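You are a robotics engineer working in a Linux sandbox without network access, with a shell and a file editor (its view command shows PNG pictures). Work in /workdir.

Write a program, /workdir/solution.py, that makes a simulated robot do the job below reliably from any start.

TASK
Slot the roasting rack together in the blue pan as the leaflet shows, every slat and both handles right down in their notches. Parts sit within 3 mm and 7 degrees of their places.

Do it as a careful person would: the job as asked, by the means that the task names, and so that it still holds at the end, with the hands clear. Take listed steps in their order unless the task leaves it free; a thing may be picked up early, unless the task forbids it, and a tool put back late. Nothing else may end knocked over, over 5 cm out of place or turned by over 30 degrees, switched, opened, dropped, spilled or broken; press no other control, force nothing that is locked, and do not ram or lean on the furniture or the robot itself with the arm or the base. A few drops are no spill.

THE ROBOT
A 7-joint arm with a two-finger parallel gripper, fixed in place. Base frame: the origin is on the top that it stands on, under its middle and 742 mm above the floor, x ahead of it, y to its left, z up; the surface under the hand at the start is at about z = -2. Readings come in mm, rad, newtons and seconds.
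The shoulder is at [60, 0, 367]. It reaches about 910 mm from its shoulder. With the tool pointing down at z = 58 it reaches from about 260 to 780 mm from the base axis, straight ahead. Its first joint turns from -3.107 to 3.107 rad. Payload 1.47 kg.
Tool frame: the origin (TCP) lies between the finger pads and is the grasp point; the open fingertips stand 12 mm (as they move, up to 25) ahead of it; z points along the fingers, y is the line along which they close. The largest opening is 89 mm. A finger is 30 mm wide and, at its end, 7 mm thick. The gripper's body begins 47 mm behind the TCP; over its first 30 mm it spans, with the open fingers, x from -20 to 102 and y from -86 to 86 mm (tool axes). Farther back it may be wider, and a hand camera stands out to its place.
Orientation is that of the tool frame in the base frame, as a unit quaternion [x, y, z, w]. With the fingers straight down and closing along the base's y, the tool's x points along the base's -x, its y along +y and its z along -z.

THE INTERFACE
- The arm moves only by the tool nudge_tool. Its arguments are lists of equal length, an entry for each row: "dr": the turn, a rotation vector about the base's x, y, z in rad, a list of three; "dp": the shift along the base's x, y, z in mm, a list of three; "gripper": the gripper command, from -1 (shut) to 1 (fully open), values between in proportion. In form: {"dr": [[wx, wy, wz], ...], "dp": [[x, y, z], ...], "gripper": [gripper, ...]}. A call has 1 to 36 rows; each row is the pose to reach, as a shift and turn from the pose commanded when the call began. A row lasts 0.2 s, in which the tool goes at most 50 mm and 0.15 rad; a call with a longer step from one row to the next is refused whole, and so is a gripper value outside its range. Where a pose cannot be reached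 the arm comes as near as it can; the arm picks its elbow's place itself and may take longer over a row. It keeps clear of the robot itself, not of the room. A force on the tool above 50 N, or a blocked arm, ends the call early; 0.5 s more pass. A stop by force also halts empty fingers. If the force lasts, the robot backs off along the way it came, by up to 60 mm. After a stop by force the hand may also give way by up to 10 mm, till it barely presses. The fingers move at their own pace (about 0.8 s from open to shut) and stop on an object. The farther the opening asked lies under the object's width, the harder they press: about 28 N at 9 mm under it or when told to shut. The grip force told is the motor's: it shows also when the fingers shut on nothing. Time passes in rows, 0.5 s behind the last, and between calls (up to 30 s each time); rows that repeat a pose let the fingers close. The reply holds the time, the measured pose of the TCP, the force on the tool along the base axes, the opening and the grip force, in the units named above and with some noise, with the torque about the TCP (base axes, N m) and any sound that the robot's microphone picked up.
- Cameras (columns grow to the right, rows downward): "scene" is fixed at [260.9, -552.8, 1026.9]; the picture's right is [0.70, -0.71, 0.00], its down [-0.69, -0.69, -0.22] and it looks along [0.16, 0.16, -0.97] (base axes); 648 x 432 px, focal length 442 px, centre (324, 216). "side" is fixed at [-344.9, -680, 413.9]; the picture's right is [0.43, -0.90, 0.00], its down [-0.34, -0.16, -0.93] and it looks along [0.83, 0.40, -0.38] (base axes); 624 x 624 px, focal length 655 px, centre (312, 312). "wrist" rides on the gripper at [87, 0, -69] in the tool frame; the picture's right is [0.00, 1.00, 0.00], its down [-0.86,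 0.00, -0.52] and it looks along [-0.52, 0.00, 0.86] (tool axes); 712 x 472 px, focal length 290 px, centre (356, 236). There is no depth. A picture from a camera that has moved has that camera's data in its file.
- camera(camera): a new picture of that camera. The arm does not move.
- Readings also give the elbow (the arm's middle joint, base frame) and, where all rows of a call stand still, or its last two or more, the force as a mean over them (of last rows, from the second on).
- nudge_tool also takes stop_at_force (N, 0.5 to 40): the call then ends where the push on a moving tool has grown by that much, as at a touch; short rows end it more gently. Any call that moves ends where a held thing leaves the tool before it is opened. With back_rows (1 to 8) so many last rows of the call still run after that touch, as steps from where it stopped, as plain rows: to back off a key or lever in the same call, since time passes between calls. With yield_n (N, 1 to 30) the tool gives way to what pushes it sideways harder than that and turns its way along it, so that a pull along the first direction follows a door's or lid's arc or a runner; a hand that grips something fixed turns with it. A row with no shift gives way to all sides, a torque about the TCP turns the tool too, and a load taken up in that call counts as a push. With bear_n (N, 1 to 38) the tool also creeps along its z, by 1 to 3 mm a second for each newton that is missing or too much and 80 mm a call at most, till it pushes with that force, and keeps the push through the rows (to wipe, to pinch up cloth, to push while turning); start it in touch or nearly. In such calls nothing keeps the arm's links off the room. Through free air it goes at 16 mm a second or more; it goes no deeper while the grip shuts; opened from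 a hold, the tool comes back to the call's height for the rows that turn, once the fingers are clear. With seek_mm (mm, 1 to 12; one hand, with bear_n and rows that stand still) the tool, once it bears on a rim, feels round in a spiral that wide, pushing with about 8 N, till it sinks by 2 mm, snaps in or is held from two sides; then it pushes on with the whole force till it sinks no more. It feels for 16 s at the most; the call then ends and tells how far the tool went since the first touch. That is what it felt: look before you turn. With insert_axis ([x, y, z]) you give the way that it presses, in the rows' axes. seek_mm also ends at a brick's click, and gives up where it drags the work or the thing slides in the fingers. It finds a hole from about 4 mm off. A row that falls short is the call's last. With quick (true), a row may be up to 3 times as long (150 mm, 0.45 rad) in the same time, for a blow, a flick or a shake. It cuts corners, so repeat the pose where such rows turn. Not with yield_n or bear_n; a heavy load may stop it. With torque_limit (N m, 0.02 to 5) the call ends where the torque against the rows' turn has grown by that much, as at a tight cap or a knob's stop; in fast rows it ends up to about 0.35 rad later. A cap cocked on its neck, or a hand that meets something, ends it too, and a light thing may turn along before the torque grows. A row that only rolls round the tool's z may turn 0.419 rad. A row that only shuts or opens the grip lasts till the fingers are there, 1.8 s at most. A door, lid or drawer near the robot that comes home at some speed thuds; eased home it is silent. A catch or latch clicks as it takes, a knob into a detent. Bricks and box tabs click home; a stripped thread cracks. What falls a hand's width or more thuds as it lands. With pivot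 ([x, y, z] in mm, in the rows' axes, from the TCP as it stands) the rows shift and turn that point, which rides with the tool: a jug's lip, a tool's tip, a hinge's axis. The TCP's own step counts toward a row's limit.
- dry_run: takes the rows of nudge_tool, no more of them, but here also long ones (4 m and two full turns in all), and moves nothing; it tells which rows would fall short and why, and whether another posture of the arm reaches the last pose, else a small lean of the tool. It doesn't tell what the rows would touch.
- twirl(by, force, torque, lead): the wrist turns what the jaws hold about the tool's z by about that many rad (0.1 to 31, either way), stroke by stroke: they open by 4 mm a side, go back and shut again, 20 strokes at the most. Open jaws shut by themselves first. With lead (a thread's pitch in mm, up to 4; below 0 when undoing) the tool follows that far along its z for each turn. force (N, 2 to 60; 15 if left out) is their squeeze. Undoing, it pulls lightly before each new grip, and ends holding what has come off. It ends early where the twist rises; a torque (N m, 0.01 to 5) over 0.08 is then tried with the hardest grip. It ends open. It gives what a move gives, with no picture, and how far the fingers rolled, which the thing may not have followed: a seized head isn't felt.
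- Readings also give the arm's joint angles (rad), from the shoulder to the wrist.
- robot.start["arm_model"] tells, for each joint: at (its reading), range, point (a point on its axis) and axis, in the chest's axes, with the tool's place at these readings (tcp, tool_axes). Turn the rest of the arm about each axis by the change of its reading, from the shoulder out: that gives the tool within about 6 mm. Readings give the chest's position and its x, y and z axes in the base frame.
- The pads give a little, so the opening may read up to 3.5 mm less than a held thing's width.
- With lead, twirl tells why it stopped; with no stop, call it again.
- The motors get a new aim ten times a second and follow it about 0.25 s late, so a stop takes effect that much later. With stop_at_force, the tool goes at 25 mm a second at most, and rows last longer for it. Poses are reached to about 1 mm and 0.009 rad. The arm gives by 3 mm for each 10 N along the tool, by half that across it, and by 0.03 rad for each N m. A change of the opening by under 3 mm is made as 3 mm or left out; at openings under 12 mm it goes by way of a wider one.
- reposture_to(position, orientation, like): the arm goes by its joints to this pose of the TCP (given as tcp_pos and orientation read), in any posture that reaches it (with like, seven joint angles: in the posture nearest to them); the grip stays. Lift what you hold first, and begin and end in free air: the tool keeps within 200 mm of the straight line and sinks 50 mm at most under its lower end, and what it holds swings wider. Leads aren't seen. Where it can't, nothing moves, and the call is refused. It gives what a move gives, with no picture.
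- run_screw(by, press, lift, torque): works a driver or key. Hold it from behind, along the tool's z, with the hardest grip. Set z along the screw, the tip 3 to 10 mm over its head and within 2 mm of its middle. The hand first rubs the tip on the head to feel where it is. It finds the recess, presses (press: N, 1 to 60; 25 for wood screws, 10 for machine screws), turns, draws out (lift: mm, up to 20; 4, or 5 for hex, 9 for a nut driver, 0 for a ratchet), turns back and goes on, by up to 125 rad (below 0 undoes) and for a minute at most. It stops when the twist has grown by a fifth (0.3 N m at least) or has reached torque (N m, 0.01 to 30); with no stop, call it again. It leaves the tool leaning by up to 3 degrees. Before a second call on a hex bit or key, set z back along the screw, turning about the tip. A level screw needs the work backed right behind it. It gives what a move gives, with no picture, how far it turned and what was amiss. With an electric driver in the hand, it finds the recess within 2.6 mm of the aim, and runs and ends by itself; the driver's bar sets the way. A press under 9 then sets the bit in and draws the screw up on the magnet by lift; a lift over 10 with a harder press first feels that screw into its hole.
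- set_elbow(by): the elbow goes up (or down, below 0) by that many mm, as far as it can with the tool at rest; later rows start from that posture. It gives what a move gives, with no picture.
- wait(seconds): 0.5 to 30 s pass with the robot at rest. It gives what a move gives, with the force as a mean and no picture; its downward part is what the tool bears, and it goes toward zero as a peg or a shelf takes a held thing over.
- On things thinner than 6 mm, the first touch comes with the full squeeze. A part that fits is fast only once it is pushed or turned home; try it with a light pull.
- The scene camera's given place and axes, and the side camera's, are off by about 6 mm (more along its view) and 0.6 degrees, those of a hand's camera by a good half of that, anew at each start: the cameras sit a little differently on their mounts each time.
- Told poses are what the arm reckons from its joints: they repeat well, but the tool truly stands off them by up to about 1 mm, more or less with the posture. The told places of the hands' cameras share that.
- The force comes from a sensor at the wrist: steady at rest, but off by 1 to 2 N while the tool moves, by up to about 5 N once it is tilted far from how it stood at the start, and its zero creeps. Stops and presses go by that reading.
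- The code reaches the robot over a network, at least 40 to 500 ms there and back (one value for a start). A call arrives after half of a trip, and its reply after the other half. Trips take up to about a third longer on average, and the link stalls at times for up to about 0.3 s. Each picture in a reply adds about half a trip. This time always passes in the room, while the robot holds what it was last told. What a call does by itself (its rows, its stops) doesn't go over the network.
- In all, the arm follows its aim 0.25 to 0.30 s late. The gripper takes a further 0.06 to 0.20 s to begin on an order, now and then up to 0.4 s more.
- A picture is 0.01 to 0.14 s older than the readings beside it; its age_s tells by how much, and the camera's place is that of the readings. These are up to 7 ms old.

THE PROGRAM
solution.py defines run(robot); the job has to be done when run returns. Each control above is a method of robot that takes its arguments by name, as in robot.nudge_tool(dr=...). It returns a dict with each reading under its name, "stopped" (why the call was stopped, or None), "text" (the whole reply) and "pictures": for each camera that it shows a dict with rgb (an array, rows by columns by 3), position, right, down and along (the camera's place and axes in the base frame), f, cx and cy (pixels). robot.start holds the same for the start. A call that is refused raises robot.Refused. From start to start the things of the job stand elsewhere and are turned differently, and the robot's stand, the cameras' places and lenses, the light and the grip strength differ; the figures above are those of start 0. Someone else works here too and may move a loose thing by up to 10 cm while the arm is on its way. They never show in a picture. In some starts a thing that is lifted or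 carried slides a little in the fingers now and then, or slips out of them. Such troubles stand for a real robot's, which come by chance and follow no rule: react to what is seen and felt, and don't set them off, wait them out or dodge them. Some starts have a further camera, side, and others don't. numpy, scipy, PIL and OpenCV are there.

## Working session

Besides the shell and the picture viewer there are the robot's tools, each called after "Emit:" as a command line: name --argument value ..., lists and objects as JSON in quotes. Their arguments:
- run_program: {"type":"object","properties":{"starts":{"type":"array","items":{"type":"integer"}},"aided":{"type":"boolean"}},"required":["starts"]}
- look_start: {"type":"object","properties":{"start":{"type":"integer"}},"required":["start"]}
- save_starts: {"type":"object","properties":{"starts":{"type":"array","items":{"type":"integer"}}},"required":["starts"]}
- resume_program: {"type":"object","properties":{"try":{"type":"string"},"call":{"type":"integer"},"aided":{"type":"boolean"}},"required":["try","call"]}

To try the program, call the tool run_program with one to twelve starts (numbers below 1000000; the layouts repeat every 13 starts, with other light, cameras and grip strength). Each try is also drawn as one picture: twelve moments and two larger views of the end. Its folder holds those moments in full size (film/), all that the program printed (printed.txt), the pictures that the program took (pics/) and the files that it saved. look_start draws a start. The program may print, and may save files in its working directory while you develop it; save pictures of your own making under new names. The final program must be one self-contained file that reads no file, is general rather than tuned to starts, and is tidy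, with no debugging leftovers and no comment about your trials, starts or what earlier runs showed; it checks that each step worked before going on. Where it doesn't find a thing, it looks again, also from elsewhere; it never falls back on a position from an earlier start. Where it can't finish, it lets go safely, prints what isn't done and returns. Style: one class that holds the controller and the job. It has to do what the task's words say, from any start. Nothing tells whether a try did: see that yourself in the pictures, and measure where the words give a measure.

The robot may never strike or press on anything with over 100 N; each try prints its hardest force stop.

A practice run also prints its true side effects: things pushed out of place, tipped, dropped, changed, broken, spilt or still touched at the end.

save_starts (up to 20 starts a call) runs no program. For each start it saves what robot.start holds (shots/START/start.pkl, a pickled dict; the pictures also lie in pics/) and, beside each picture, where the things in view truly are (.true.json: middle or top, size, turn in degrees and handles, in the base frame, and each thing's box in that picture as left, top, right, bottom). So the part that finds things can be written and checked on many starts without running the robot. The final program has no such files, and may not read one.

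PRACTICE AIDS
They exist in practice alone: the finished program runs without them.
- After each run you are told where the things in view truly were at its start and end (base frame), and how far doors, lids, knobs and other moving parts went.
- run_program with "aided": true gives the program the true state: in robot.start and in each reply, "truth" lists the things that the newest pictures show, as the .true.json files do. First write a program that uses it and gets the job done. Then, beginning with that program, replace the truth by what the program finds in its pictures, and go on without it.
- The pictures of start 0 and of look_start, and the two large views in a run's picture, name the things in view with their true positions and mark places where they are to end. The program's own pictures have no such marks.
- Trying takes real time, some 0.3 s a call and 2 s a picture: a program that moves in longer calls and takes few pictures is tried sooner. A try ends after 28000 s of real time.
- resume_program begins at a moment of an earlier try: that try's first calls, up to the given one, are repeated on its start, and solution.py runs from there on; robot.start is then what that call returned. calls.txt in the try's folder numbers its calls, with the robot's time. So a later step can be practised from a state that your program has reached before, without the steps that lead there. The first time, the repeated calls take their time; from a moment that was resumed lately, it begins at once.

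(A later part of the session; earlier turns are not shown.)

```bash
cd /workdir && sed -n '/--- seeing/,/    def line_up/p' solution.py
```

```text
    # ---------------------------------------------------------------- seeing

    def look(self, camera="wrist"):
        return self.view_of(self.robot.camera(camera=camera)["pictures"][camera], camera)

    def view_of(self, picture, camera):
        """A picture with its camera, the colour cues, and the hand blanked out."""
        rgb = np.asarray(picture["rgb"], np.float32)
        red, green, blue = np.moveaxis(cv2.GaussianBlur(rgb, (0, 0), 0.8) + 6, 2, 0)
        view = SimpleNamespace(
            on_hand=camera == "wrist", place=np.array(picture["position"], float),
            axes=axes_of(picture), focal=picture["f"],
            centre=np.array([picture["cx"], picture["cy"]]) - 0.5,
            rgb=rgb.copy(), warm=(red - blue) / (red + blue), light=np.log(red + green + blue),
            yellow=0.6 * np.log(green / blue) - np.log(red / green))
        if view.on_hand:
            rot = view.axes @ self.camera_axes.T
            view.tool = view.place - rot @ self.camera_place, rot
            hidden = self.hand_mask(view)
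            for cue in (view.rgb, view.warm, view.light, view.yellow):
                cue[hidden] = np.nan
        return view

    def hand_mask(self, view):
        point, rot = view.tool
        inner = self.reading["opening"] / 2
        finger = ((-1, 27), (10, 27), (20, -16), (20, -22), (-1, -16))
        link = ((3, -15), (20, -20), (45, -35), (58, -52), (3, -52))
        solids = [[(x, side * (inner + y), z) for x in (-16, 18) for y, z in section]
                  for section in (finger, link) for side in (-1, 1)]
        solids.append([(x, y, z) for x, z in ((22, -45), (40, -75)) for y in (-90, 90)])
        return self.cover(view, [point + np.array(solid) @ rot.T for solid in solids])

    def camera_pose(self, view, mount=None):
        if not view.on_hand:
            return view.place, view.axes
        mount = self.mount if mount is None else mount
        return view.place + view.axes @ mount[:3], view.axes @ turn(mount[3:])

    def camera_ahead(self):
        """How far along the tool's x axis the hand camera sits."""
        return self.camera_place[0] + self.camera_axes[0] @ self.mount[:3]

    def project(self, view, points, mount=None):
        place, axes = self.camera_pose(view, mount)
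        seen = (points - place) @ axes
        return seen[..., :2] / np.maximum(seen[..., 2:], 1.0) * view.focal + view.centre

    def sample(self, view, cue, points):
        """A cue at a 2-D array of points in space; NaN where the picture doesn't show them."""
        pixels = np.clip(self.project(view, points), -9, 9999).astype(np.float32)
        return cv2.remap(getattr(view, cue), pixels, None, cv2.INTER_LINEAR,
                         borderMode=cv2.BORDER_CONSTANT, borderValue=(np.nan,) * 3)

    def pattern(self, thing, slack):
        """What a thing looks like: (cue, contrast, a, b), the cue being higher at a than at b."""
        if thing is self.pan:
            points, normals = outline(thing.half, 8, corner=25)
            return [("warm", 0.3, p + n * reach + UP * 26, p - n * reach + UP * 26)
                    for p, n in zip(points, normals) for reach in (8, 18)]
        points, normals = outline(thing.half, 7, corner=10)
        pairs = [("yellow", 0.07, p - n * reach + UP * 10, p + n * reach + UP * 10)
                 for p, n in zip(points, normals) for reach in (slack + 1, slack + 6)]
        for slot in thing.slots:
            foot = np.array([0.0, slot.y, BOARD_TOP])
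            for side in (-1, 1):
                if slot.kind is PLATE:
                    pairs += [("light", 0.6, foot + [side * 120, 0, 0], foot + [side * x, 0, 26])
                              for x in (15, 35, 55, 75, 90, 98)]
                elif slot.kind:
                    stations = (-106, -80, 80, 106) + ((-30, 30) if slot.kind is SLAT else ())
                    pairs += [("warm", 0.15, foot + [x, side * 10, BAR_HEIGHT],
                               foot + [x, 0, BAR_HEIGHT]) for x in stations]
                if slot.kind is HANDLE:
                    red = foot + UP * RED_HEIGHT
                    pairs += [("yellow", 0.4, red + [x, side * 16, 0], red + [x, side * 3, 0])
                              for x in np.linspace(-32, 32, 9)]
                    pairs += [("yellow", 0.4, red + [side * 48, y, 0], red + [side * 32, y, 0])
                              for y in (-3, 0, 3)]
        return pairs

    def match(self, thing, views, centre, span, yaws, cell):
        """The pose near centre at which the views show most of the thing's pattern, and the
        share of the pattern that agrees there."""
        pairs = self.pattern(thing, cell)
        steps, border = int(span / cell), int(215 / cell)
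        size = 2 * steps + 1
        axis = np.arange(-steps - border, steps + border + 1) * cell
        ends = np.array([pair[2:] for pair in pairs])
        scores = np.zeros((len(yaws), size, size), np.float32)
        for view in views:
            planes = {(cue, z): self.sample(view, cue, grid(centre[0] + axis, centre[1] + axis,
                                                            self.table + z))
                      for cue, z in {(p[0], end[2]) for p in pairs for end in p[2:]}}
            for score, yaw in zip(scores, yaws):
                cells = np.round(placed((0, 0, yaw), ends)[..., :2] / cell).astype(int) + border
                for (cue, contrast, a, b), ((ax, ay), (bx, by)) in zip(pairs, cells):
                    vote = (planes[cue, a[2]][ax:ax + size, ay:ay + size]
                            - planes[cue, b[2]][bx:bx + size, by:by + size]) / contrast
                    score += np.clip(cv2.patchNaNs(vote, 0), -1, 1)
        k, i, j = np.unravel_index(np.argmax(ndimage.gaussian_filter(scores, 0.7)), scores.shape)
        pose = np.array([centre[0] + (i - steps) * cell, centre[1] + (j - steps) * cell, yaws[k]])
        shown = sum(np.isfinite(self.sample(view, "warm", self.world(pose, ends))).all(1).sum()
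                    for view in views)
        return pose, scores[k, i, j] / max(shown, 0.4 * len(pairs))

    def find(self, thing, views, centre, span, yaws):
        """A wide search and a fine one; the thing's pose is updated if it is really there."""
        pose, _ = self.match(thing, views, centre, span, yaws, 8.0 if thing is self.pan else 4.0)
        pose, share = self.match(thing, views, pose, 9, pose[2] + np.arange(-6, 7) * 0.01, 1.0)
        if share > 0.55:
            thing.pose = pose
        return share > 0.55

    def find_again(self, thing, *views):
        return self.find(thing, views, thing.pose, 130, thing.pose[2] + np.arange(-12, 13) * 0.05)

    def refit(self, thing, views):
        """Updates a thing's pose as closely as the views allow. False if they don't show it."""
        return self.find_again(thing, *views) and (thing is not self.pan or self.fit_rim(views))

    def vantage(self, thing, aside, height):
        """A pose with the camera just inside one edge of a thing, looking back over it."""
        quarters = range(0, 4, 1 if thing is self.pan else 2)
        quarter = max(quarters,
                      key=lambda q: np.cos(thing.pose[2] + q * np.pi / 2 - bearing(thing.pose)))
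        yaw = thing.pose[2] + quarter * np.pi / 2
        point = self.world([*thing.pose[:2], yaw],
                           [thing.half[quarter % 2] - 12 - self.camera_ahead(), aside, height])
        return within(point, nearest(point[2]), farthest(point[2])), upright(yaw)

    def inspect(self, thing, first_height=CARRY_HEIGHT):
        """Looks at a thing from above, and from other places if it isn't found at once."""
        for aside, height in ((0, first_height), (0, SURVEY_HEIGHT), (90, 300.0), (-90, 300.0)):
            self.travel(*self.vantage(thing, aside, height))
            view = self.look()
            if self.refit(thing, [view]):
                return view
        raise Unfinished("the %s is not to be found" % thing.name)

    def rim_edges(self, view, reach):
        """Where the rim meets what lies behind it: rim points, pixels, normals in the picture."""
        local, normals = outline(RIM_HALF, 30, corner=28)
        local += UP * RIM_HEIGHT
        eye = relative(self.pan.pose, self.camera_pose(view)[0])
        offsets = np.arange(-reach - 3, reach + 3.1, 0.25)
        lines = self.world(self.pan.pose, local[:, None] + offsets[:, None] * normals[:, None])
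        colours = self.sample(view, "rgb", lines)
        warmth = colours[..., 0] - colours[..., 2]
        rises = ndimage.gaussian_filter1d(warmth, 3, axis=1, order=1, mode="nearest")
        found = []
        for point, normal, line, rise in zip(local, normals, warmth, rises):
            if (eye - point) @ normal > -2 or np.isfinite(rise).mean() < 0.8:
                continue
            at = peak(np.nan_to_num(rise))
            if not 8 < at < len(offsets) - 9 or not line[int(at) + 8] - line[int(at) - 8] > 15:
                continue
            edge = point + normal * (offsets[0] + 0.25 * at)
            ends = self.world(self.pan.pose, [edge, edge + np.cross(UP, normal)])
            ends = self.project(view, ends)
            run = (ends[1] - ends[0]) / np.linalg.norm(ends[1] - ends[0])
            found.append([*point, *ends[0], run[1], -run[0]])
        return np.reshape(found, (-1, 7))

    def fit_rim(self, views, reaches=(14, 5, 2), calibrate=False, touched=None):
        """Fits the pan's pose to its rim. With calibrate, the hand camera's mount and the
        table's height are fitted too; touched is that height as the fingers felt it."""
        before = self.pan.pose, self.table, self.mount
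        state = np.array([*self.pan.pose, self.table, *self.mount])
        prior = np.array([*self.pan.pose, self.table if touched is None else touched, *[0] * 6])
        spread = np.array([30, 30, 0.3, 1.0, 20, 20, 20, 0.04, 0.04, 0.04])
        if calibrate:
            spread[3] = 40 if touched is None else 0.05
        free = 10 if calibrate else 4

        def misses(values):
            full = np.concatenate([values, state[free:]])
            rows = [((self.project(view, placed(full, e[:, :3]) + UP * full[3], full[4:])
                      - e[:, 3:5]) * e[:, 5:]).sum(1) for view, e in zip(views, edges)]
            return np.concatenate(rows + [((full - prior) / spread)[:free]])

        for reach in reaches:
            edges = [self.rim_edges(view, reach) for view in views]
            fit = least_squares(misses, state[:free], loss="cauchy", f_scale=0.15 * reach,
                                x_scale=spread[:free])
            state[:free] = fit.x
            self.pan.pose = state[:3].copy()
            if calibrate:
                self.table, self.mount = state[3], state[4:].copy()
        agreeing = np.vstack(edges)[np.abs(fit.fun[:-free]) < 0.7]
        counts = [np.isclose(np.abs(agreeing[:, axis]), RIM_HALF[axis]).sum() for axis in (0, 1)]
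        if min(counts) < 4 + 4 * len(views) or len(agreeing) < 0.6 * (len(fit.fun) - free):
            self.pan.pose, self.table, self.mount = before
            return False
        return True

    def trace(self, view, kind, pose, foot):
        """Finds an upright part near that pose by its steel edge against the wood. Tells how
        much farther its end is, how far it is to the left and how much it is turned."""
        xs = np.arange(-kind.half + 8, kind.half + 40, 0.5)
        xs = xs[np.abs(xs) > (72 if kind is HANDLE else 0)]
        ys = np.arange(-13, 13.1, 0.25)
        tops = foot + np.interp(np.abs(xs), (0, kind.half), kind.top)
        warmth = self.sample(view, "warm", self.world(pose, grid(xs, ys, tops)))
        wood = np.nanpercentile(warmth, 70)
        steel = np.clip(1.6 * (wood - warmth) / max(wood, 0.15) - 0.3, 0, 1.4)
        band = ndimage.uniform_filter1d(np.nan_to_num(steel), 13, axis=1)
        shifts, slopes = np.arange(-6, 6.01, 0.1), np.arange(-25, 26) * 0.001
        across = (shifts[:, None, None] + slopes[:, None] * xs - ys[0]) * 4
        along = np.broadcast_to(np.arange(len(xs)), across.shape)
        votes = ndimage.map_coordinates(ndimage.gaussian_filter1d(band, 2, axis=1),
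                                        [along, across], order=1)
        i, j = np.unravel_index(np.argmax(votes.mean(2) - 20 * slopes ** 2), votes.shape[:2])
        line, left, right = (
            ndimage.map_coordinates(band, [along[i, j], across[i, j] + aside], order=1)
            for aside in (0, 20, -20))
        near = (xs > 72) & (xs < kind.half - 20)
        level = np.median(line[near])
        end = xs[np.argmax(np.cumsum((line - 0.45 * level) * (xs > 72)))] + 0.25
        if level < 0.3 + np.median(np.maximum(left, right)[near]):
            return None
        return np.array([end - kind.half, shifts[i], slopes[j]])

    def red_offset(self, view, pose, foot):
        """How far a handle's red grip is to the left of that pose. None if no red shows."""
        ys = np.arange(-20, 20.1, 0.25)
        points = self.world(pose, grid(np.arange(-10.0, 32.0, 2.0), ys, foot + RED_HEIGHT))
        redness = np.nan_to_num(self.sample(view, "rgb", points) @ [1.0, -2.15, 0.6], nan=-255)
        red = redness > np.mean(np.percentile(redness, (40, 85), axis=1), axis=0)[:, None]
        surely = (red & (self.sample(view, "yellow", points) < -0.45)).sum(1) * 0.25 > 7
        rows = red[surely & (np.abs(red.sum(1) * 0.25 - HANDLE.thick) < 3)]
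        if len(rows) < 5:
            return None
        return np.median(rows @ ys / rows.sum(1))

    def map_table(self):
        """Maps how far each spot is from whatever is neither open table nor part of the job."""
        points = grid(MAP_AXIS, MAP_AXIS, self.table)
        free = np.zeros(points.shape[:2], bool)
        for view in self.surveys:
            warmth = np.nan_to_num(self.sample(view, "warm", points))
            free |= warmth > max(0.12, 0.6 * np.nanpercentile(view.warm, 90))
        for thing in self.things:
            free |= (np.abs(relative(thing.pose, points)[..., :2]) < np.add(thing.half, 14)).all(2)
        free = ndimage.binary_closing(ndimage.binary_opening(free), iterations=5)
        x, y = points[..., 0], points[..., 1]
        free &= ~((x > STAND[0]) & (x < STAND[1]) & (y > STAND[2]) & (y < STAND[3]))
        cells = ndimage.distance_transform_edt(free) - ndimage.distance_transform_edt(~free)
        self.room_map = ndimage.gaussian_filter(cells * MAP_CELL, 1.0)

    def room(self, points):
        cells = (np.moveaxis(points[..., :2], -1, 0) - MAP_AXIS[0]) / MAP_CELL
        return ndimage.map_coordinates(self.room_map, cells, order=1, mode="nearest")

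    # ---------------------------------------------------------------- getting to know the table

    def survey(self):
        """Finds the pan and the boards, the table's height and the hand camera's mount."""
        self.jaws = 0.0
        self.raise_elbow()
        self.move(np.array([*self.aim[:2], max(self.aim[2], SURVEY_HEIGHT)]), dwell=4)
< truncated lines 262-289 >
...nge(0, full_turn, 0.06))
            missing = [thing.name for thing in things if thing.pose is None]
            if not missing:
                return
        raise Unfinished("not found: " + ", ".join(missing))

    def calibrate(self):
        """Sees the pan from three sides and touches its floor. False if that doesn't agree."""
        yaw = bearing(self.pan.pose)
        point = within([*self.pan.pose[:2], SURVEY_HEIGHT], nearest(SURVEY_HEIGHT), 660.0)
        twist = lean_and_twist(self.aim, self.aim_rot)[1]
        self.travel(point, upright(yaw - 0.7 * twist))
        self.unwind(point, upright(yaw))
        views = [self.look()]
        if not self.find_again(self.pan, views[0]):
            self.pan.pose = None
            self.discover([self.pan], SHOULDER, 850, views)
            return False
        for side in (yaw + np.pi / 2, yaw - np.pi / 2):
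            point = self.world([*self.pan.pose[:2], side], [70, 0, CARRY_HEIGHT])
            self.travel(within(point, *EASY_REACH), upright(side))
            views.append(self.look())
        self.surveys = views
        if not self.fit_rim(views, (22, 12, 5, 2), calibrate=True):
            return False
        floor = within(self.world(self.pan.pose, [0, 0, PAN_FLOOR + FINGERTIP]), *EASY_REACH)
        self.travel(floor + UP * 75, self.aim_rot)
        self.move(floor + UP * 16, step=5, stop_at_force=8)
        touched = self.table + self.touch_down(floor[2], beyond=20, force=4, step=1.0)
        self.move(floor + UP * 100)
        return (abs(touched - self.table) < 18
                and self.fit_rim(views, (4, 2), calibrate=True, touched=touched))

    # ---------------------------------------------------------------- sliding things into reach

    def work_points(self, thing):
        """Where the hand still has to go on a thing, in the thing's frame."""
        if thing is self.pan:
            points = [seat.at for seat in self.seats if not seat.done]
        else:
            points = [(0, slot.y, 0) for slot in thing.slots if slot.kind]
        return np.reshape(points, (-1, 3))

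    def out_of_reach(self, thing, shifts=(0.0, 0.0)):
        """By how much the work on a thing lies outside easy reach after each of the shifts."""
        points = placed(thing.pose, self.work_points(thing))[:, :2]
        spread = radius(np.asarray(shifts)[..., None, :] + points)
        return np.maximum(EASY_REACH[0] - spread, spread - EASY_REACH[1]).max(-1, initial=0)

    def shift_costs(self, thing, shifts):
        """How bad each shift is: long, not into reach, or close to something on its way."""
        rim = placed(thing.pose, outline(thing.half, 21)[0])[:, :2]
        wanted = np.minimum(self.room(rim), 20)
        crowding = np.max([(wanted - self.room(rim + share * shifts[:, None])).max(1)
                           for share in np.linspace(0, 1, 7)], axis=0)
        return (0.1 * np.linalg.norm(shifts, axis=1) + 0.1 * crowding ** 2
                + 0.1 * self.out_of_reach(thing, shifts) ** 2)

    def plan_shifts(self):
        """Short shifts over open table that bring all work into easy reach, one for each thing."""
        steps = np.arange(-270, 271, 5.0)
        pan_shifts = grid(steps[::2], steps[::2], 0.0)[..., :2].reshape(-1, 1, 2)
        total, choices = self.shift_costs(self.pan, pan_shifts[:, 0]), [pan_shifts[:, 0]]
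        for board in self.things[1:]:
            local = np.vstack([np.outer(steps, [slant, 1, 0])
                               for slant in np.linspace(-MAX_SLANT, MAX_SLANT, 7)])
            shifts = placed((0, 0, board.pose[2]), local)[:, :2]
            ends = shifts - pan_shifts
            gaps = [np.minimum.reduce([gap_between(board, self.pan, first + share * (ends - first))
                                       for share in (0, 0.5, 1)])
                    for first in (shifts, -pan_shifts)]
            crowding = np.maximum(0, min(16, gap_between(board, self.pan, 0)) - np.maximum(*gaps))
            costs = self.shift_costs(board, shifts) + 0.2 * crowding ** 2 + 0.4 * abs(local[:, 0])
            total += costs.min(1)
            choices.append(shifts[costs.argmin(1)])
        return [choice[total.argmin()] for choice in choices]

    def bring_into_reach(self):
        for _ in range(3):
            if max(self.out_of_reach(thing) for thing in self.things) < 12:
                return
            shifts = self.plan_shifts()
            self.rearrange([(thing, thing.pose + [*shift, 0])
                            for thing, shift in zip(self.things, shifts)], 7.0)

    def rearrange(self, goals, tolerance):
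        """Slides things to their goals, always that one first which has the most room."""
        def room_at_goal(entry):
            thing, goal = entry
            return min(gap_between(thing, other, (goal - thing.pose)[:2])
                       for other in self.things if other is not thing)

        while goals:
            goals = sorted(goals, key=room_at_goal)
            thing, goal = goals.pop()
            if np.linalg.norm(self.way_to(thing, goal)[:2]) > tolerance:
                self.inspect(thing)
            for _ in range(4):
                before, change = thing.pose, self.way_to(thing, goal)
                plan = np.linalg.norm(change[:2]) > tolerance and self.plan_slide(thing, change)
                if not plan:
                    break
                gripped = self.slide(thing, plan)
                self.inspect(thing)
                thing.slid = thing.slid + gripped * (thing.pose - before)

    @staticmethod
    def way_to(thing, goal):
        """The change of pose toward a goal. A board that is held by one of its parts only goes
        across its slots, for the part would slide along them."""
        along, across, _ = relative(thing.pose, goal)
        if any(slot.kind for slot in thing.slots):
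            along = np.clip(along, -MAX_SLANT * abs(across), MAX_SLANT * abs(across))
        return placed((0, 0, thing.pose[2]), [along, across, wrap(goal[2] - thing.pose[2])])

    def holds_on(self, thing):
        """Places to take a thing by: (point between the pads, its depth along the tool, the
        tool's yaw, thickness, opening, the tool's axis to lean about, reluctance)."""
        holds = []
        if thing is self.pan:
            slats_in = self.seats[2].done
            for side in (-1, 1):
                holds.append(([side * 143.5, 0, 20], FINGERTIP, np.pi / 2, 4.0, 22.0, None, 0))
                if not slats_in:
                    holds.append(([0, side * 121.0, 20], FINGERTIP, 0.0, 4.0, 22.0, None, 0))
            if slats_in:
                holds.append(([0, 0, LOWEST_SEAT + 10], FINGERTIP, 0.0, 3.0, 14.0, None, 45))
            return holds
        for slot in thing.slots:
            if slot.kind is HANDLE:
                holds.append(([0, slot.y, BOARD_TOP + RED_HEIGHT], 10.0, 0.0, 14.0, 36.0, 0, 40))
            elif slot.kind:
                holds.append(([0, slot.y, BOARD_TOP + slot.kind.grip], 0.0, 0.0, 3.0,
                              slot.kind.jaws, None, 0))
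        if not holds:
            holds = [([side * BLOCK_AT, slot.y, BOARD_TOP + 2], FINGERTIP, np.pi / 2, 14.0, 34.0,
                      1, 0) for slot in thing.slots for side in (-1, 1)]
        return holds

    def meets_rack(self, point, rot):
        """Whether the camera or the back of the hand would meet the rack in the pan."""
        bulges = np.array([(x, y, z) for x, z in ((102, -47), (60, -47), (-40, -77), (-75, -77))
                           for y in (-20, 20)])
        spots = relative(self.pan.pose, point + bulges @ rot.T - UP * self.table)
        return (np.abs(spots) < [125, 115, 125]).all(1).any()

    def plan_slide(self, thing, change):
        """The hold that gets most of a change of pose done, with the least leverage."""
        length = np.linalg.norm(change[:2])
        way = change * [1, 1, 0] / length
        poses = []
        for share in np.linspace(0, 1, int(length / 4) + 2):
            if any(gap_between(thing, other, share * change[:2])
                   < min(2, gap_between(thing, other, 0)) - 4
                   for other in self.things if other is not thing):
                break
            poses.append(thing.pose + share * change)
        plans = []
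        for spot, depth, yaw, thick, jaws, hinge, reluctance in self.holds_on(thing):
            lever = placed((0, 0, thing.pose[2]), spot)
            effort = reluctance + abs(np.cross(way, lever)[2]) - 0.1 * way @ lever
            leans = [0.0] if hinge is None else np.arange(-7, 8) * 0.075
            for flip, lean in product((0, np.pi), leans):
                tilt = turn(np.eye(3)[hinge or 0] * lean)
                raised = np.add(spot, UP * 15 * abs(np.sin(lean)) * (hinge == 1))
                path = []
                for pose in poses:
                    rot = upright(pose[2] + yaw + flip) @ tilt
                    point = self.world(pose, raised) - depth * rot[:, 2]
                    if not reachable(point, rot) or (hinge == 1 and self.meets_rack(point, rot)):
                        break
                    path.append((point, rot))
                if len(path) > 2:
                    cost = (20 * (len(poses) - len(path)) + effort + 250 * abs(lean)
                            + 8 * abs(lean_and_twist(*path[0])[1])
                            + 2 * max(cramp(*path[0]), cramp(*path[-1])))
                    plans.append(SimpleNamespace(cost=cost, start=path[0], end=path[-1], jaws=jaws,
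                                                 thick=thick, pose=poses[len(path) - 1]))
        return min(plans, key=lambda plan: plan.cost, default=None)

    def slide(self, thing, plan):
        """Takes hold of a thing and slides it over the table. False if the fingers miss it."""
        point, rot = plan.start
        gripped = False
        self.jaws = plan.jaws
        self.travel(point - 55 * rot[:, 2], rot)
        self.move(point - 30 * rot[:, 2], rot)
        if not self.move(point, step=5, stop_at_force=8):
            self.set_jaws(0.0)
            gripped = self.grips(plan.thick)
            if gripped:
                end, end_rot = plan.end
                beyond = 4 * (end - point) / np.linalg.norm(end - point)
                press = -3.0 * UP * any(slot.kind for slot in thing.slots)
                self.move(point + press)
                if not self.move(end + beyond + press, end_rot, step=5, stop_at_force=35):
                    thing.pose = plan.pose
                self.move(np.array([*self.tool()[0][:2], point[2]]) - beyond / 4)
            self.set_jaws(plan.jaws)
        self.move(self.aim - 55 * self.aim_rot[:, 2], step=20)
        return gripped

    # ---------------------------------------------------------------- handling the parts

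    def grip_pose(self, kind, pose, foot):
        """The tool's pose on an upright part whose lower edge is at that height."""
        return self.world(pose, self.off_grip + UP * (foot + kind.grip)), upright(pose[2])

    def facing(self, kind, pose, foot):
        """The part's pose, turned end for end if the arm can take it better that way."""
        def effort(choice):
            point, rot = self.grip_pose(kind, choice, foot)
            stretch = max(0, radius(point) - EASY_REACH[1] - 15) / 5
            return 10 * (not reachable(point, rot)) + stretch + abs(lean_and_twist(point, rot)[1])

        return min((pose, pose + [0, 0, np.pi]), key=effort)

    def slot_pose(self, board, slot, kind):
        middle = placed(board.pose, [0, slot.y, 0])
        return self.facing(kind, np.array([*middle[:2], board.pose[2]]), BOARD_TOP)

    def seat_pose(self, seat):
        middle = placed(self.pan.pose, seat.at)
        return self.facing(seat.kind, np.array([*middle[:2], self.pan.pose[2] + seat.yaw]),
                           seat.at[2])

    def sight_part(self, board, slot):
        """Hovers over a part on its board till the picture shows it right under the hand."""
        kind = slot.kind
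        for _ in range(5):
            self.bring_into_reach()
            expected = self.slot_pose(board, slot, kind)
            point, rot = self.grip_pose(kind, expected, BOARD_TOP)
            if not reachable(point, rot):
                raise Unfinished("a %s is out of reach" % kind.name)
            self.jaws = kind.jaws
            self.travel(point + UP * 65 + (kind.half + 5 - self.camera_ahead()) * rot[:, 0], rot)
            view = self.look()
            if not self.find_again(board, view):
                self.inspect(board)
                continue
            pose = self.slot_pose(board, slot, kind)
            if np.linalg.norm((pose - expected)[:2]) > 5 or abs(wrap(pose[2] - expected[2])) > 0.05:
                continue
            change = self.trace(view, kind, pose, BOARD_TOP)
            if change is None:
                self.inspect(board)
                continue
            pose = shifted(pose, change)
            if kind is HANDLE:
                lean = (self.red_offset(view, pose, BOARD_TOP) or 0.0) / (RED_HEIGHT - BAR_HEIGHT)
                pose = shifted(pose, [0, -16 * lean, 0])
            return pose
        self.vacate(slot, expected)
        raise Astray("a %s is not in its slot" % kind.name)

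    def take(self, kind, pose, foot):
        """Grips an upright part from just above it and lifts it. False if that misses."""
        point, rot = self.grip_pose(kind, pose, foot)
        self.jaws = kind.jaws
        self.move(point + UP * (kind.crown + FINGERTIP - kind.grip + 12), rot, step=20, dwell=1)
        if not self.move(point, step=5, stop_at_force=8):
            self.set_jaws(0.0)
            if self.grips(kind.thick):
                self.held = kind
                self.move(point + UP * 25, step=6)
                self.move(self.grip_pose(kind, pose, self.headroom())[0], step=20)
                return True
            self.set_jaws(kind.jaws)
        self.move(point + UP * 65, step=20)
        return False

    def board_of(self, kind):
        return self.slat_board if kind is SLAT else self.plate_board

    def vacate(self, slot, pose):
        """A part counts as loose from leaving its slot till it is seated."""
        slot.kind = None
        self.loose.append(pose)

    def pick(self, kind):
        """Lifts that part of a kind out of its board which stands nearest to the pan."""
        board = self.board_of(kind)
        toward = np.sign(relative(board.pose, self.pan.pose)[1])
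        slot = max((slot for slot in board.slots if slot.kind is kind),
                   key=lambda slot: toward * slot.y)
        for _ in range(4):
            pose = self.sight_part(board, slot)
            self.vacate(slot, pose)
            if self.take(kind, pose, BOARD_TOP):
                return
            slot.kind = kind
            self.loose.pop()
        self.vacate(slot, pose)
        raise Astray("a %s is not where the fingers shut" % kind.name)

    def line_up(self, seat):
```

Emit:
run_program --starts '[119,120,121,122,123,124,125,126,127,128,130,131]'

```text
start 119: the program ran to its end; ended at 693 s after 369 calls; force stops 0; side effects: none; picture: runs/049_start119/film.png
truly, at the start (base frame, mm): blue roasting pan middle [463.0, -396.0, 9.0], turned -14.0 degrees; notched plate middle [795.0, -407.0, 36.0], turned 89.0 degrees; notched plate middle [845.0, -408.0, 36.0], turned 89.0 degrees; red lifting handle middle [695.0, -405.0, 35.0], turned 89.0 degrees; steel slat middle [57.0, -338.0, 14.0], turned 85.0 degrees; steel slat middle [88.0, -341.0, 14.0], turned 85.0 degrees; steel slat middle [119.0, -344.0, 14.0], turned 85.0 degrees; steel slat middle [150.0, -346.0, 14.0], turned 85.0 degrees; steel slat middle [180.0, -349.0, 14.0], turned 85.0 degrees; steel slat middle [211.0, -352.0, 14.0], turned 85.0 degrees; steel slat middle [242.0, -355.0, 14.0], turned 85.0 degrees; red lifting handle middle [745.0, -406.0, 35.0], turned 89.0 degrees; slat board middle [150.0, -346.0, 1.0], turned -5.0 degrees
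truly, at the end (base frame, mm): blue roasting pan middle [460.0, -402.0, 9.0], turned -14.0 degrees; notched plate middle [368.0, -380.0, 28.0], turned 76.0 degrees; notched plate middle [552.0, -425.0, 28.0], turned 76.0 degrees; red lifting handle middle [437.0, -496.0, 74.0], turned 166.0 degrees; steel slat middle [477.0, -333.0, 46.0], turned 166.0 degrees; steel slat middle [442.0, -473.0, 46.0], turned 166.0 degrees; steel slat middle [471.0, -356.0, 41.0], turned 166.0 degrees; steel slat middle [448.0, -449.0, 41.0], turned 166.0 degrees; steel slat middle [466.0, -379.0, 35.0], turned 166.0 degrees; steel slat middle [454.0, -426.0, 35.0], turned 166.0 degrees; steel slat middle [460.0, -403.0, 30.0], turned 166.0 degrees; red lifting handle middle [483.0, -310.0, 74.0], turned 166.0 degrees; rack leaflet middle [436.0, -48.0, 124.0], turned 3.0 degrees; plate board middle [771.0, -408.0, 3.0], turned 0.0 degrees; slat board middle [149.0, -347.0, 1.0], turned -4.0 degrees
The rack is slotted together.

start 120: the program ran to its end; ended at 693 s after 375 calls; force stops 0; side effects: none; picture: runs/049_start120/film.png
truly, at the start (base frame, mm): blue roasting pan middle [461.0, -315.0, 8.0], turned -2.0 degrees; notched plate middle [792.0, -327.0, 35.0], turned 84.0 degrees; notched plate middle [842.0, -332.0, 35.0], turned 84.0 degrees; red lifting handle middle [692.0, -316.0, 35.0], turned 84.0 degrees; steel slat middle [63.0, -336.0, 13.0], turned 96.0 degrees; steel slat middle [94.0, -333.0, 13.0], turned 96.0 degrees; steel slat middle [125.0, -330.0, 13.0], turned 96.0 degrees; steel slat middle [155.0, -326.0, 13.0], turned 96.0 degrees; steel slat middle [186.0, -323.0, 13.0], turned 96.0 degrees; steel slat middle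 [217.0, -319.0, 13.0], turned 96.0 degrees; steel slat middle [248.0, -316.0, 13.0], turned 96.0 degrees; red lifting handle middle [742.0, -321.0, 35.0], turned 84.0 degrees; slat board middle [155.0, -326.0, 0.0], turned 6.0 degrees
truly, at the end (base frame, mm): blue roasting pan middle [457.0, -314.0, 8.0], turned -3.0 degrees; notched plate middle [362.0, -309.0, 27.0], turned 87.0 degrees; notched plate middle [551.0, -319.0, 27.0], turned 87.0 degrees; red lifting handle middle [451.0, -409.0, 73.0], turned 177.0 degrees; steel slat middle [460.0, -242.0, 46.0], turned 177.0 degrees; steel slat middle [452.0, -386.0, 46.0], turned 177.0 degrees; steel slat middle [459.0, -266.0, 40.0], turned 177.0 degrees; steel slat middle [453.0, -362.0, 40.0], turned 177.0 degrees; steel slat middle [458.0, -290.0, 35.0], turned 177.0 degrees; steel slat middle [455.0, -337.0, 35.0], turned 177.0 degrees; steel slat middle [457.0, -314.0, 29.0], turned 177.0 degrees; red lifting handle middle [461.0, -218.0, 73.0], turned 177.0 degrees; rack leaflet middle [454.0, -10.0, 123.0], turned 0.0 degrees; plate board middle [767.0, -326.0, 2.0], turned -7.0 degrees; slat board middle [154.0, -327.0, 0.0], turned 6.0 degrees
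The rack is slotted together.

start 121: the program ran to its end; ended at 740 s after 282 calls; force stops 0; side effects: none; picture: runs/049_start121/film.png
truly, at the start (base frame, mm): blue roasting pan middle [431.0, -364.0, 17.0], turned 168.0 degrees; notched plate middle [760.0, -383.0, 44.0], turned 92.0 degrees; notched plate middle [810.0, -382.0, 44.0], turned 92.0 degrees; red lifting handle middle [660.0, -386.0, 43.0], turned 92.0 degrees; steel slat middle [20.0, -368.0, 22.0], turned 90.0 degrees; steel slat middle [51.0, -368.0, 22.0], turned 90.0 degrees; steel slat middle [82.0, -368.0, 22.0], turned 90.0 degrees; steel slat middle [113.0, -368.0, 22.0], turned 90.0 degrees; steel slat middle [144.0, -368.0, 22.0], turned 90.0 degrees; steel slat middle [175.0, -367.0, 22.0], turned 90.0 degrees; steel slat middle [206.0, -367.0, 22.0], turned 90.0 degrees; red lifting handle middle [710.0, -384.0, 43.0], turned 92.0 degrees; rack leaflet middle [466.0, -95.0, 132.0], turned 0.0 degrees
truly, at the end (base frame, mm): blue roasting pan middle [429.0, -364.0, 17.0], turned 167.0 degrees; notched plate middle [746.0, -331.0, 27.0], turned 94.0 degrees; notched plate middle [814.0, -331.0, 44.0], turned 97.0 degrees; red lifting handle middle [663.0, -349.0, 43.0], turned 97.0 degrees; steel slat middle [16.0, -366.0, 22.0], turned 89.0 degrees; steel slat middle [47.0, -366.0, 22.0], turned 89.0 degrees; steel slat middle [78.0, -367.0, 22.0], turned 89.0 degrees; steel slat middle [109.0, -367.0, 22.0], turned 89.0 degrees; steel slat middle [140.0, -367.0, 22.0], turned 89.0 degrees; steel slat middle [171.0, -367.0, 22.0], turned 89.0 degrees; steel slat middle [202.0, -367.0, 22.0], turned 90.0 degrees; red lifting handle middle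 [746.0, -339.0, 21.0], turned 102.0 degrees; slat board middle [109.0, -367.0, 9.0], turned -1.0 degrees
Looking for it: a plate slipped out of the fingers.
Looking for it: a plate slipped out of the fingers.
Looking for it: a plate slipped out of the fingers.
Not done: the fingers cannot get at a fallen plate. Still to go in: plate, plate, slat, slat, slat, slat, slat, slat, slat, handle, handle.
Not done: the plate board is not back in its place.

start 122: the program ran to its end; ended at 638 s after 381 calls; force stops 0; side effects: none; picture: runs/049_start122/film.png
truly, at the start (base frame, mm): blue roasting pan middle [486.0, -314.0, 11.0], turned -75.0 degrees; notched plate middle [794.0, -286.0, 38.0], turned 93.0 degrees; notched plate middle [843.0, -283.0, 38.0], turned 93.0 degrees; red lifting handle middle [694.0, -290.0, 38.0], turned 93.0 degrees; steel slat middle [66.0, -286.0, 16.0], turned 92.0 degrees; steel slat middle [97.0, -285.0, 16.0], turned 92.0 degrees; steel slat middle [128.0, -284.0, 16.0], turned 92.0 degrees; steel slat middle [159.0, -282.0, 16.0], turned 92.0 degrees; steel slat middle [190.0, -281.0, 16.0], turned 92.0 degrees; steel slat middle [221.0, -280.0, 16.0], turned 92.0 degrees; steel slat middle [252.0, -278.0, 16.0], turned 92.0 degrees; red lifting handle middle [744.0, -288.0, 38.0], turned 93.0 degrees; slat board middle [159.0, -282.0, 3.0], turned 2.0 degrees; rack leaflet middle [510.0, -12.0, 126.0], turned 4.0 degrees
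truly, at the end (base frame, mm): blue roasting pan middle [483.0, -315.0, 11.0], turned -75.0 degrees; notched plate middle [459.0, -224.0, 30.0], turned -165.0 degrees; notched plate middle [508.0, -407.0, 30.0], turned -165.0 degrees; red lifting handle middle [390.0, -340.0, 76.0], turned 105.0 degrees; steel slat middle [553.0, -297.0, 49.0], turned 105.0 degrees; steel slat middle [413.0, -334.0, 49.0], turned 105.0 degrees; steel slat middle [530.0, -303.0, 43.0], turned 105.0 degrees; steel slat middle [437.0, -328.0, 43.0], turned 105.0 degrees; steel slat middle [506.0, -310.0, 38.0], turned 105.0 degrees; steel slat middle [460.0, -322.0, 38.0], turned 105.0 degrees; steel slat middle [484.0, -316.0, 32.0], turned 105.0 degrees; red lifting handle middle [577.0, -291.0, 76.0], turned 105.0 degrees; plate board middle [770.0, -286.0, 5.0], turned 3.0 degrees; rack leaflet middle [510.0, -12.0, 126.0], turned 4.0 degrees
The rack is slotted together.

start 123: the program ran to its end; ended at 936 s after 476 calls; force stops 0; side effects: none; picture: runs/049_start123/film.png
truly, at the start (base frame, mm): blue roasting pan middle [439.0, 320.0, 9.0], turned 91.0 degrees; notched plate middle [504.0, 675.0, 36.0], turned 173.0 degrees; notched plate middle [510.0, 725.0, 36.0], turned 173.0 degrees; red lifting handle middle [491.0, 576.0, 35.0], turned 173.0 degrees; steel slat middle [424.0, -64.0, 14.0], turned 176.0 degrees; steel slat middle [426.0, -33.0, 14.0], turned 176.0 degrees; steel slat middle [428.0, -2.0, 14.0], turned 176.0 degrees; steel slat middle [430.0, 29.0, 14.0], turned 176.0 degrees; steel slat middle [433.0, 60.0, 14.0], turned 176.0 degrees; steel slat middle [435.0, 91.0, 14.0], turned 176.0 degrees; steel slat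 middle [437.0, 122.0, 14.0], turned 176.0 degrees; red lifting handle middle [497.0, 626.0, 35.0], turned 173.0 degrees; slat board middle [430.0, 29.0, 1.0], turned 86.0 degrees
truly, at the end (base frame, mm): blue roasting pan middle [442.0, 316.0, 9.0], turned 92.0 degrees; notched plate middle [440.0, 411.0, 28.0], turned -178.0 degrees; notched plate middle [444.0, 221.0, 28.0], turned -178.0 degrees; red lifting handle middle [346.0, 313.0, 73.0], turned -89.0 degrees; steel slat middle [514.0, 318.0, 46.0], turned -89.0 degrees; steel slat middle [370.0, 314.0, 46.0], turned -89.0 degrees; steel slat middle [490.0, 317.0, 41.0], turned -89.0 degrees; steel slat middle [394.0, 315.0, 41.0], turned -89.0 degrees; steel slat middle [466.0, 317.0, 35.0], turned -89.0 degrees; steel slat middle [418.0, 315.0, 35.0], turned -89.0 degrees; steel slat middle [442.0, 316.0, 30.0], turned -89.0 degrees; red lifting handle middle [539.0, 319.0, 73.0], turned -89.0 degrees; plate board middle [504.0, 651.0, 3.0], turned 82.0 degrees; slat board middle [432.0, 28.0, 1.0], turned 86.0 degrees; rack leaflet middle [137.0, 403.0, 123.0], turned 94.0 degrees
Looking for it: a slat slipped out of the fingers.
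Looking for it: a slat slipped out of the fingers.
Looking for it: a handle slipped out of the fingers.
The rack is slotted together.

start 124: the program ran to its end; ended at 648 s after 375 calls; force stops 0; side effects: none; picture: runs/049_start124/film.png
truly, at the start (base frame, mm): blue roasting pan middle [488.0, -10.0, 11.0], turned 140.0 degrees; notched plate middle [267.0, 271.0, 38.0], turned -113.0 degrees; notched plate middle [221.0, 290.0, 38.0], turned -113.0 degrees; red lifting handle middle [359.0, 231.0, 38.0], turned -113.0 degrees; steel slat middle [797.0, -228.0, 16.0], turned -132.0 degrees; steel slat middle [774.0, -207.0, 16.0], turned -132.0 degrees; steel slat middle [751.0, -187.0, 16.0], turned -132.0 degrees; steel slat middle [728.0, -166.0, 16.0], turned -132.0 degrees; steel slat middle [705.0, -145.0, 16.0], turned -132.0 degrees; steel slat middle [682.0, -124.0, 16.0], turned -132.0 degrees; steel slat middle [659.0, -104.0, 16.0], turned -132.0 degrees; red lifting handle middle [313.0, 251.0, 38.0], turned -113.0 degrees; plate board middle [290.0, 261.0, 5.0], turned 157.0 degrees
truly, at the end (base frame, mm): blue roasting pan middle [486.0, -8.0, 11.0], turned 141.0 degrees; notched plate middle [413.0, 53.0, 30.0], turned -129.0 degrees; notched plate middle [559.0, -68.0, 30.0], turned -129.0 degrees; red lifting handle middle [425.0, -81.0, 76.0], turned 140.0 degrees; steel slat middle [532.0, 48.0, 49.0], turned 140.0 degrees; steel slat middle [440.0, -63.0, 49.0], turned 140.0 degrees; steel slat middle [517.0, 30.0, 43.0], turned 140.0 degrees; steel slat middle [455.0, -44.0, 43.0], turned 140.0 degrees; steel slat middle [501.0, 11.0, 38.0], turned 140.0 degrees; steel slat middle [471.0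, -26.0, 38.0], turned 140.0 degrees; steel slat middle [486.0, -7.0, 32.0], turned 140.0 degrees; red lifting handle middle [547.0, 67.0, 76.0], turned 140.0 degrees; slat board middle [729.0, -170.0, 3.0], turned 138.0 degrees; rack leaflet middle [328.0, -236.0, 126.0], turned 139.0 degrees; plate board middle [292.0, 259.0, 5.0], turned 156.0 degrees
The rack is slotted together.

start 125: the program ran to its end; ended at 691 s after 386 calls; force stops 0; side effects: none; picture: runs/049_start125/film.png
truly, at the start (base frame, mm): blue roasting pan middle [207.0, -387.0, 14.0], turned 85.0 degrees; notched plate middle [319.0, -70.0, 41.0], turned 174.0 degrees; notched plate middle [324.0, -20.0, 41.0], turned 174.0 degrees; red lifting handle middle [309.0, -169.0, 40.0], turned 174.0 degrees; steel slat middle [194.0, -773.0, 19.0], turned 173.0 degrees; steel slat middle [197.0, -742.0, 19.0], turned 173.0 degrees; steel slat middle [201.0, -711.0, 19.0], turned 173.0 degrees; steel slat middle [205.0, -681.0, 19.0], turned 173.0 degrees; steel slat middle [209.0, -650.0, 19.0], turned 173.0 degrees; steel slat middle [213.0, -619.0, 19.0], turned 173.0 degrees; steel slat middle [216.0, -588.0, 19.0], turned 173.0 degrees; red lifting handle middle [314.0, -120.0, 40.0], turned 174.0 degrees; plate board middle [316.0, -95.0, 8.0], turned 84.0 degrees
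truly, at the end (base frame, mm): blue roasting pan middle [208.0, -382.0, 14.0], turned 85.0 degrees; notched plate middle [216.0, -287.0, 33.0], turned 175.0 degrees; notched plate middle [200.0, -477.0, 33.0], turned 175.0 degrees; red lifting handle middle [113.0, -373.0, 78.0], turned 85.0 degrees; steel slat middle [280.0, -388.0, 51.0], turned 85.0 degrees; steel slat middle [137.0, -375.0, 51.0], turned 85.0 degrees; steel slat middle [256.0, -386.0, 46.0], turned 85.0 degrees; steel slat middle [161.0, -377.0, 46.0], turned 85.0 degrees; steel slat middle [232.0, -384.0, 40.0], turned 85.0 degrees; steel slat middle [184.0, -379.0, 40.0], turned 85.0 degrees; steel slat middle [208.0, -382.0, 35.0], turned 85.0 degrees; red lifting handle middle [304.0, -390.0, 78.0], turned 85.0 degrees; slat board middle [202.0, -684.0, 6.0], turned 83.0 degrees; rack leaflet middle [-62.0, -356.0, 128.0], turned 77.0 degrees; plate board middle [316.0, -96.0, 8.0], turned 84.0 degrees
The rack is slotted together.

start 126: the program ran to its end; ended at 631 s after 387 calls; force stops 0; side effects: none; picture: runs/049_start126/film.png
truly, at the start (base frame, mm): blue roasting pan middle [478.0, 35.0, 13.0], turned 136.0 degrees; notched plate middle [247.0, 292.0, 40.0], turned -144.0 degrees; notched plate middle [218.0, 332.0, 40.0], turned -144.0 degrees; red lifting handle middle [306.0, 211.0, 39.0], turned -144.0 degrees; steel slat middle [806.0, -193.0, 18.0], turned -124.0 degrees; steel slat middle [780.0, -175.0, 18.0], turned -124.0 degrees; steel slat middle [755.0, -158.0, 18.0], turned -124.0 degrees; steel slat middle [729.0, -141.0, 18.0], turned -124.0 degrees; steel slat middle [703.0, -123.0, 18.0], turned -124.0 degrees; steel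 slat middle [678.0, -106.0, 18.0], turned -124.0 degrees; steel slat middle [652.0, -88.0, 18.0], turned -124.0 degrees; red lifting handle middle [276.0, 251.0, 39.0], turned -144.0 degrees; plate board middle [262.0, 272.0, 7.0], turned 126.0 degrees; rack leaflet middle [297.0, -197.0, 127.0], turned 136.0 degrees
truly, at the end (base frame, mm): blue roasting pan middle [471.0, 38.0, 13.0], turned 136.0 degrees; notched plate middle [403.0, 104.0, 32.0], turned -134.0 degrees; notched plate middle [539.0, -29.0, 32.0], turned -134.0 degrees; red lifting handle middle [404.0, -31.0, 77.0], turned 135.0 degrees; steel slat middle [521.0, 90.0, 50.0], turned 135.0 degrees; steel slat middle [420.0, -14.0, 50.0], turned 135.0 degrees; steel slat middle [504.0, 72.0, 45.0], turned 135.0 degrees; steel slat middle [437.0, 3.0, 45.0], turned 135.0 degrees; steel slat middle [487.0, 55.0, 39.0], turned 136.0 degrees; steel slat middle [454.0, 21.0, 39.0], turned 136.0 degrees; steel slat middle [471.0, 38.0, 34.0], turned 135.0 degrees; red lifting handle middle [537.0, 107.0, 77.0], turned 136.0 degrees; slat board middle [731.0, -143.0, 5.0], turned 146.0 degrees; rack leaflet middle [297.0, -197.0, 127.0], turned 136.0 degrees; plate board middle [264.0, 267.0, 7.0], turned 126.0 degrees
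The rack is slotted together.

start 127: the program ran to its end; ended at 720 s after 361 calls; force stops 0; side effects: none; picture: runs/049_start127/film.png
truly, at the start (base frame, mm): blue roasting pan middle [598.0, 47.0, 17.0], turned 135.0 degrees; notched plate middle [796.0, 293.0, 44.0], turned 143.0 degrees; notched plate middle [826.0, 333.0, 44.0], turned 143.0 degrees; red lifting handle middle [735.0, 213.0, 44.0], turned 143.0 degrees; steel slat middle [287.0, -218.0, 22.0], turned 136.0 degrees; steel slat middle [308.0, -196.0, 22.0], turned 136.0 degrees; steel slat middle [330.0, -173.0, 22.0], turned 136.0 degrees; steel slat middle [351.0, -151.0, 22.0], turned 136.0 degrees; steel slat middle [372.0, -128.0, 22.0], turned 136.0 degrees; steel slat middle [394.0, -106.0, 22.0], turned 136.0 degrees; steel slat middle [415.0, -83.0, 22.0], turned 136.0 degrees; red lifting handle middle [765.0, 253.0, 44.0], turned 143.0 degrees; slat board middle [351.0, -151.0, 9.0], turned 46.0 degrees
truly, at the end (base frame, mm): blue roasting pan middle [595.0, 42.0, 17.0], turned 135.0 degrees; notched plate middle [528.0, 110.0, 36.0], turned -135.0 degrees; notched plate middle [663.0, -25.0, 36.0], turned -135.0 degrees; red lifting handle middle [528.0, -26.0, 82.0], turned 135.0 degrees; steel slat middle [646.0, 93.0, 55.0], turned 135.0 degrees; steel slat middle [544.0, -9.0, 55.0], turned 135.0 degrees; steel slat middle [629.0, 76.0, 49.0], turned 135.0 degrees; steel slat middle [561.0, 8.0, 49.0], turned 135.0 degrees; steel slat middle [612.0, 59.0, 44.0], turned 135.0 degrees; steel slat middle [578.0, 25.0, 44.0], turned 135.0 degrees; steel slat middle [596.0, 42.0, 38.0], turned 135.0 degrees; red lifting handle middle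 [663.0, 110.0, 82.0], turned 135.0 degrees; plate board middle [784.0, 273.0, 11.0], turned 53.0 degrees; rack leaflet middle [357.0, 310.0, 132.0], turned 35.0 degrees
The rack is slotted together.

start 128: the program ran to its end; ended at 739 s after 359 calls; force stops 0; side effects: none; picture: runs/049_start128/film.png
truly, at the start (base frame, mm): blue roasting pan middle [450.0, -365.0, 12.0], turned 5.0 degrees; notched plate middle [751.0, -271.0, 39.0], turned 92.0 degrees; notched plate middle [801.0, -270.0, 39.0], turned 92.0 degrees; red lifting handle middle [651.0, -274.0, 39.0], turned 92.0 degrees; steel slat middle [31.0, -337.0, 17.0], turned 91.0 degrees; steel slat middle [62.0, -336.0, 17.0], turned 91.0 degrees; steel slat middle [93.0, -335.0, 17.0], turned 91.0 degrees; steel slat middle [124.0, -334.0, 17.0], turned 91.0 degrees; steel slat middle [155.0, -334.0, 17.0], turned 91.0 degrees; steel slat middle [186.0, -333.0, 17.0], turned 91.0 degrees; steel slat middle [217.0, -332.0, 17.0], turned 91.0 degrees; red lifting handle middle [701.0, -273.0, 39.0], turned 92.0 degrees; rack leaflet middle [461.0, -24.0, 127.0], turned 10.0 degrees; plate board middle [726.0, -272.0, 6.0], turned 2.0 degrees
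truly, at the end (base frame, mm): blue roasting pan middle [449.0, -370.0, 12.0], turned 5.0 degrees; notched plate middle [544.0, -361.0, 31.0], turned 95.0 degrees; notched plate middle [355.0, -380.0, 31.0], turned 95.0 degrees; red lifting handle middle [440.0, -275.0, 77.0], turned -174.0 degrees; steel slat middle [456.0, -442.0, 50.0], turned -174.0 degrees; steel slat middle [443.0, -299.0, 50.0], turned -174.0 degrees; steel slat middle [454.0, -418.0, 44.0], turned -174.0 degrees; steel slat middle [445.0, -323.0, 44.0], turned -174.0 degrees; steel slat middle [452.0, -394.0, 39.0], turned -174.0 degrees; steel slat middle [447.0, -347.0, 39.0], turned -174.0 degrees; steel slat middle [449.0, -370.0, 33.0], turned -174.0 degrees; red lifting handle middle [458.0, -464.0, 77.0], turned -174.0 degrees; plate board middle [727.0, -271.0, 6.0], turned 2.0 degrees; rack leaflet middle [461.0, -24.0, 127.0], turned 10.0 degrees
The rack is slotted together.

start 130: the program ran to its end; ended at 867 s after 413 calls; force stops 0; side effects: none; picture: runs/049_start130/film.png
truly, at the start (base frame, mm): blue roasting pan middle [456.0, -351.0, 14.0], turned -10.0 degrees; notched plate middle [771.0, -346.0, 41.0], turned 87.0 degrees; notched plate middle [821.0, -348.0, 41.0], turned 87.0 degrees; red lifting handle middle [672.0, -341.0, 40.0], turned 87.0 degrees; steel slat middle [43.0, -311.0, 19.0], turned 93.0 degrees; steel slat middle [74.0, -309.0, 19.0], turned 93.0 degrees; steel slat middle [105.0, -307.0, 19.0], turned 93.0 degrees; steel slat middle [136.0, -306.0, 19.0], turned 93.0 degrees; steel slat middle [167.0, -304.0, 19.0], turned 93.0 degrees; steel slat middle [198.0, -303.0, 19.0], turned 93.0 degrees;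 steel slat middle [229.0, -301.0, 19.0], turned 93.0 degrees; red lifting handle middle [722.0, -343.0, 40.0], turned 87.0 degrees; rack leaflet middle [490.0, -50.0, 128.0], turned -1.0 degrees; slat board middle [136.0, -306.0, 6.0], turned 3.0 degrees
truly, at the end (base frame, mm): blue roasting pan middle [454.0, -357.0, 14.0], turned -9.0 degrees; notched plate middle [359.0, -343.0, 33.0], turned 81.0 degrees; notched plate middle [547.0, -372.0, 33.0], turned 81.0 degrees; red lifting handle middle [438.0, -452.0, 78.0], turned 171.0 degrees; steel slat middle [464.0, -287.0, 51.0], turned 171.0 degrees; steel slat middle [442.0, -429.0, 51.0], turned 171.0 degrees; steel slat middle [461.0, -310.0, 46.0], turned 171.0 degrees; steel slat middle [446.0, -405.0, 46.0], turned 171.0 degrees; steel slat middle [457.0, -334.0, 40.0], turned 171.0 degrees; steel slat middle [450.0, -382.0, 40.0], turned 171.0 degrees; steel slat middle [453.0, -358.0, 35.0], turned 171.0 degrees; red lifting handle middle [468.0, -263.0, 78.0], turned 171.0 degrees; rack leaflet middle [490.0, -50.0, 128.0], turned -1.0 degrees; plate board middle [748.0, -341.0, 8.0], turned -2.0 degrees; slat board middle [137.0, -307.0, 6.0], turned 3.0 degrees
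The rack is slotted together.

start 131: the program ran to its end; ended at 635 s after 391 calls; force stops 0; side effects: none; picture: runs/049_start131/film.png
truly, at the start (base frame, mm): blue roasting pan middle [279.0, -357.0, 13.0], turned 95.0 degrees; notched plate middle [345.0, -6.0, 40.0], turned 171.0 degrees; notched plate middle [353.0, 43.0, 40.0], turned 171.0 degrees; red lifting handle middle [329.0, -105.0, 40.0], turned 171.0 degrees; steel slat middle [283.0, -745.0, 18.0], turned 178.0 degrees; steel slat middle [284.0, -714.0, 18.0], turned 178.0 degrees; steel slat middle [285.0, -683.0, 18.0], turned 178.0 degrees; steel slat middle [287.0, -652.0, 18.0], turned 178.0 degrees; steel slat middle [288.0, -621.0, 18.0], turned 178.0 degrees; steel slat middle [289.0, -590.0, 18.0], turned 178.0 degrees; steel slat middle [291.0, -560.0, 18.0], turned 178.0 degrees; red lifting handle middle [337.0, -55.0, 40.0], turned 171.0 degrees; plate board middle [341.0, -31.0, 7.0], turned 81.0 degrees; rack leaflet middle [11.0, -369.0, 128.0], turned 86.0 degrees; slat board middle [287.0, -652.0, 5.0], turned 88.0 degrees
truly, at the end (base frame, mm): blue roasting pan middle [282.0, -353.0, 13.0], turned 95.0 degrees; notched plate middle [274.0, -258.0, 32.0], turned -175.0 degrees; notched plate middle [291.0, -448.0, 32.0], turned -175.0 degrees; red lifting handle middle [187.0, -361.0, 78.0], turned 95.0 degrees; steel slat middle [354.0, -347.0, 51.0], turned 95.0 degrees; steel slat middle [210.0, -359.0, 51.0], turned 95.0 degrees; steel slat middle [330.0, -349.0, 45.0], turned 95.0 degrees; steel slat middle [235.0, -357.0, 45.0], turned 95.0 degrees; steel slat middle [306.0, -351.0, 40.0], turned 95.0 degrees; steel slat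 middle [259.0, -355.0, 40.0], turned 95.0 degrees; steel slat middle [282.0, -353.0, 34.0], turned 95.0 degrees; red lifting handle middle [378.0, -345.0, 78.0], turned 95.0 degrees; slat board middle [286.0, -653.0, 5.0], turned 88.0 degrees; rack leaflet middle [11.0, -369.0, 128.0], turned 86.0 degrees; plate board middle [341.0, -35.0, 7.0], turned 80.0 degrees
The rack is slotted together.
```

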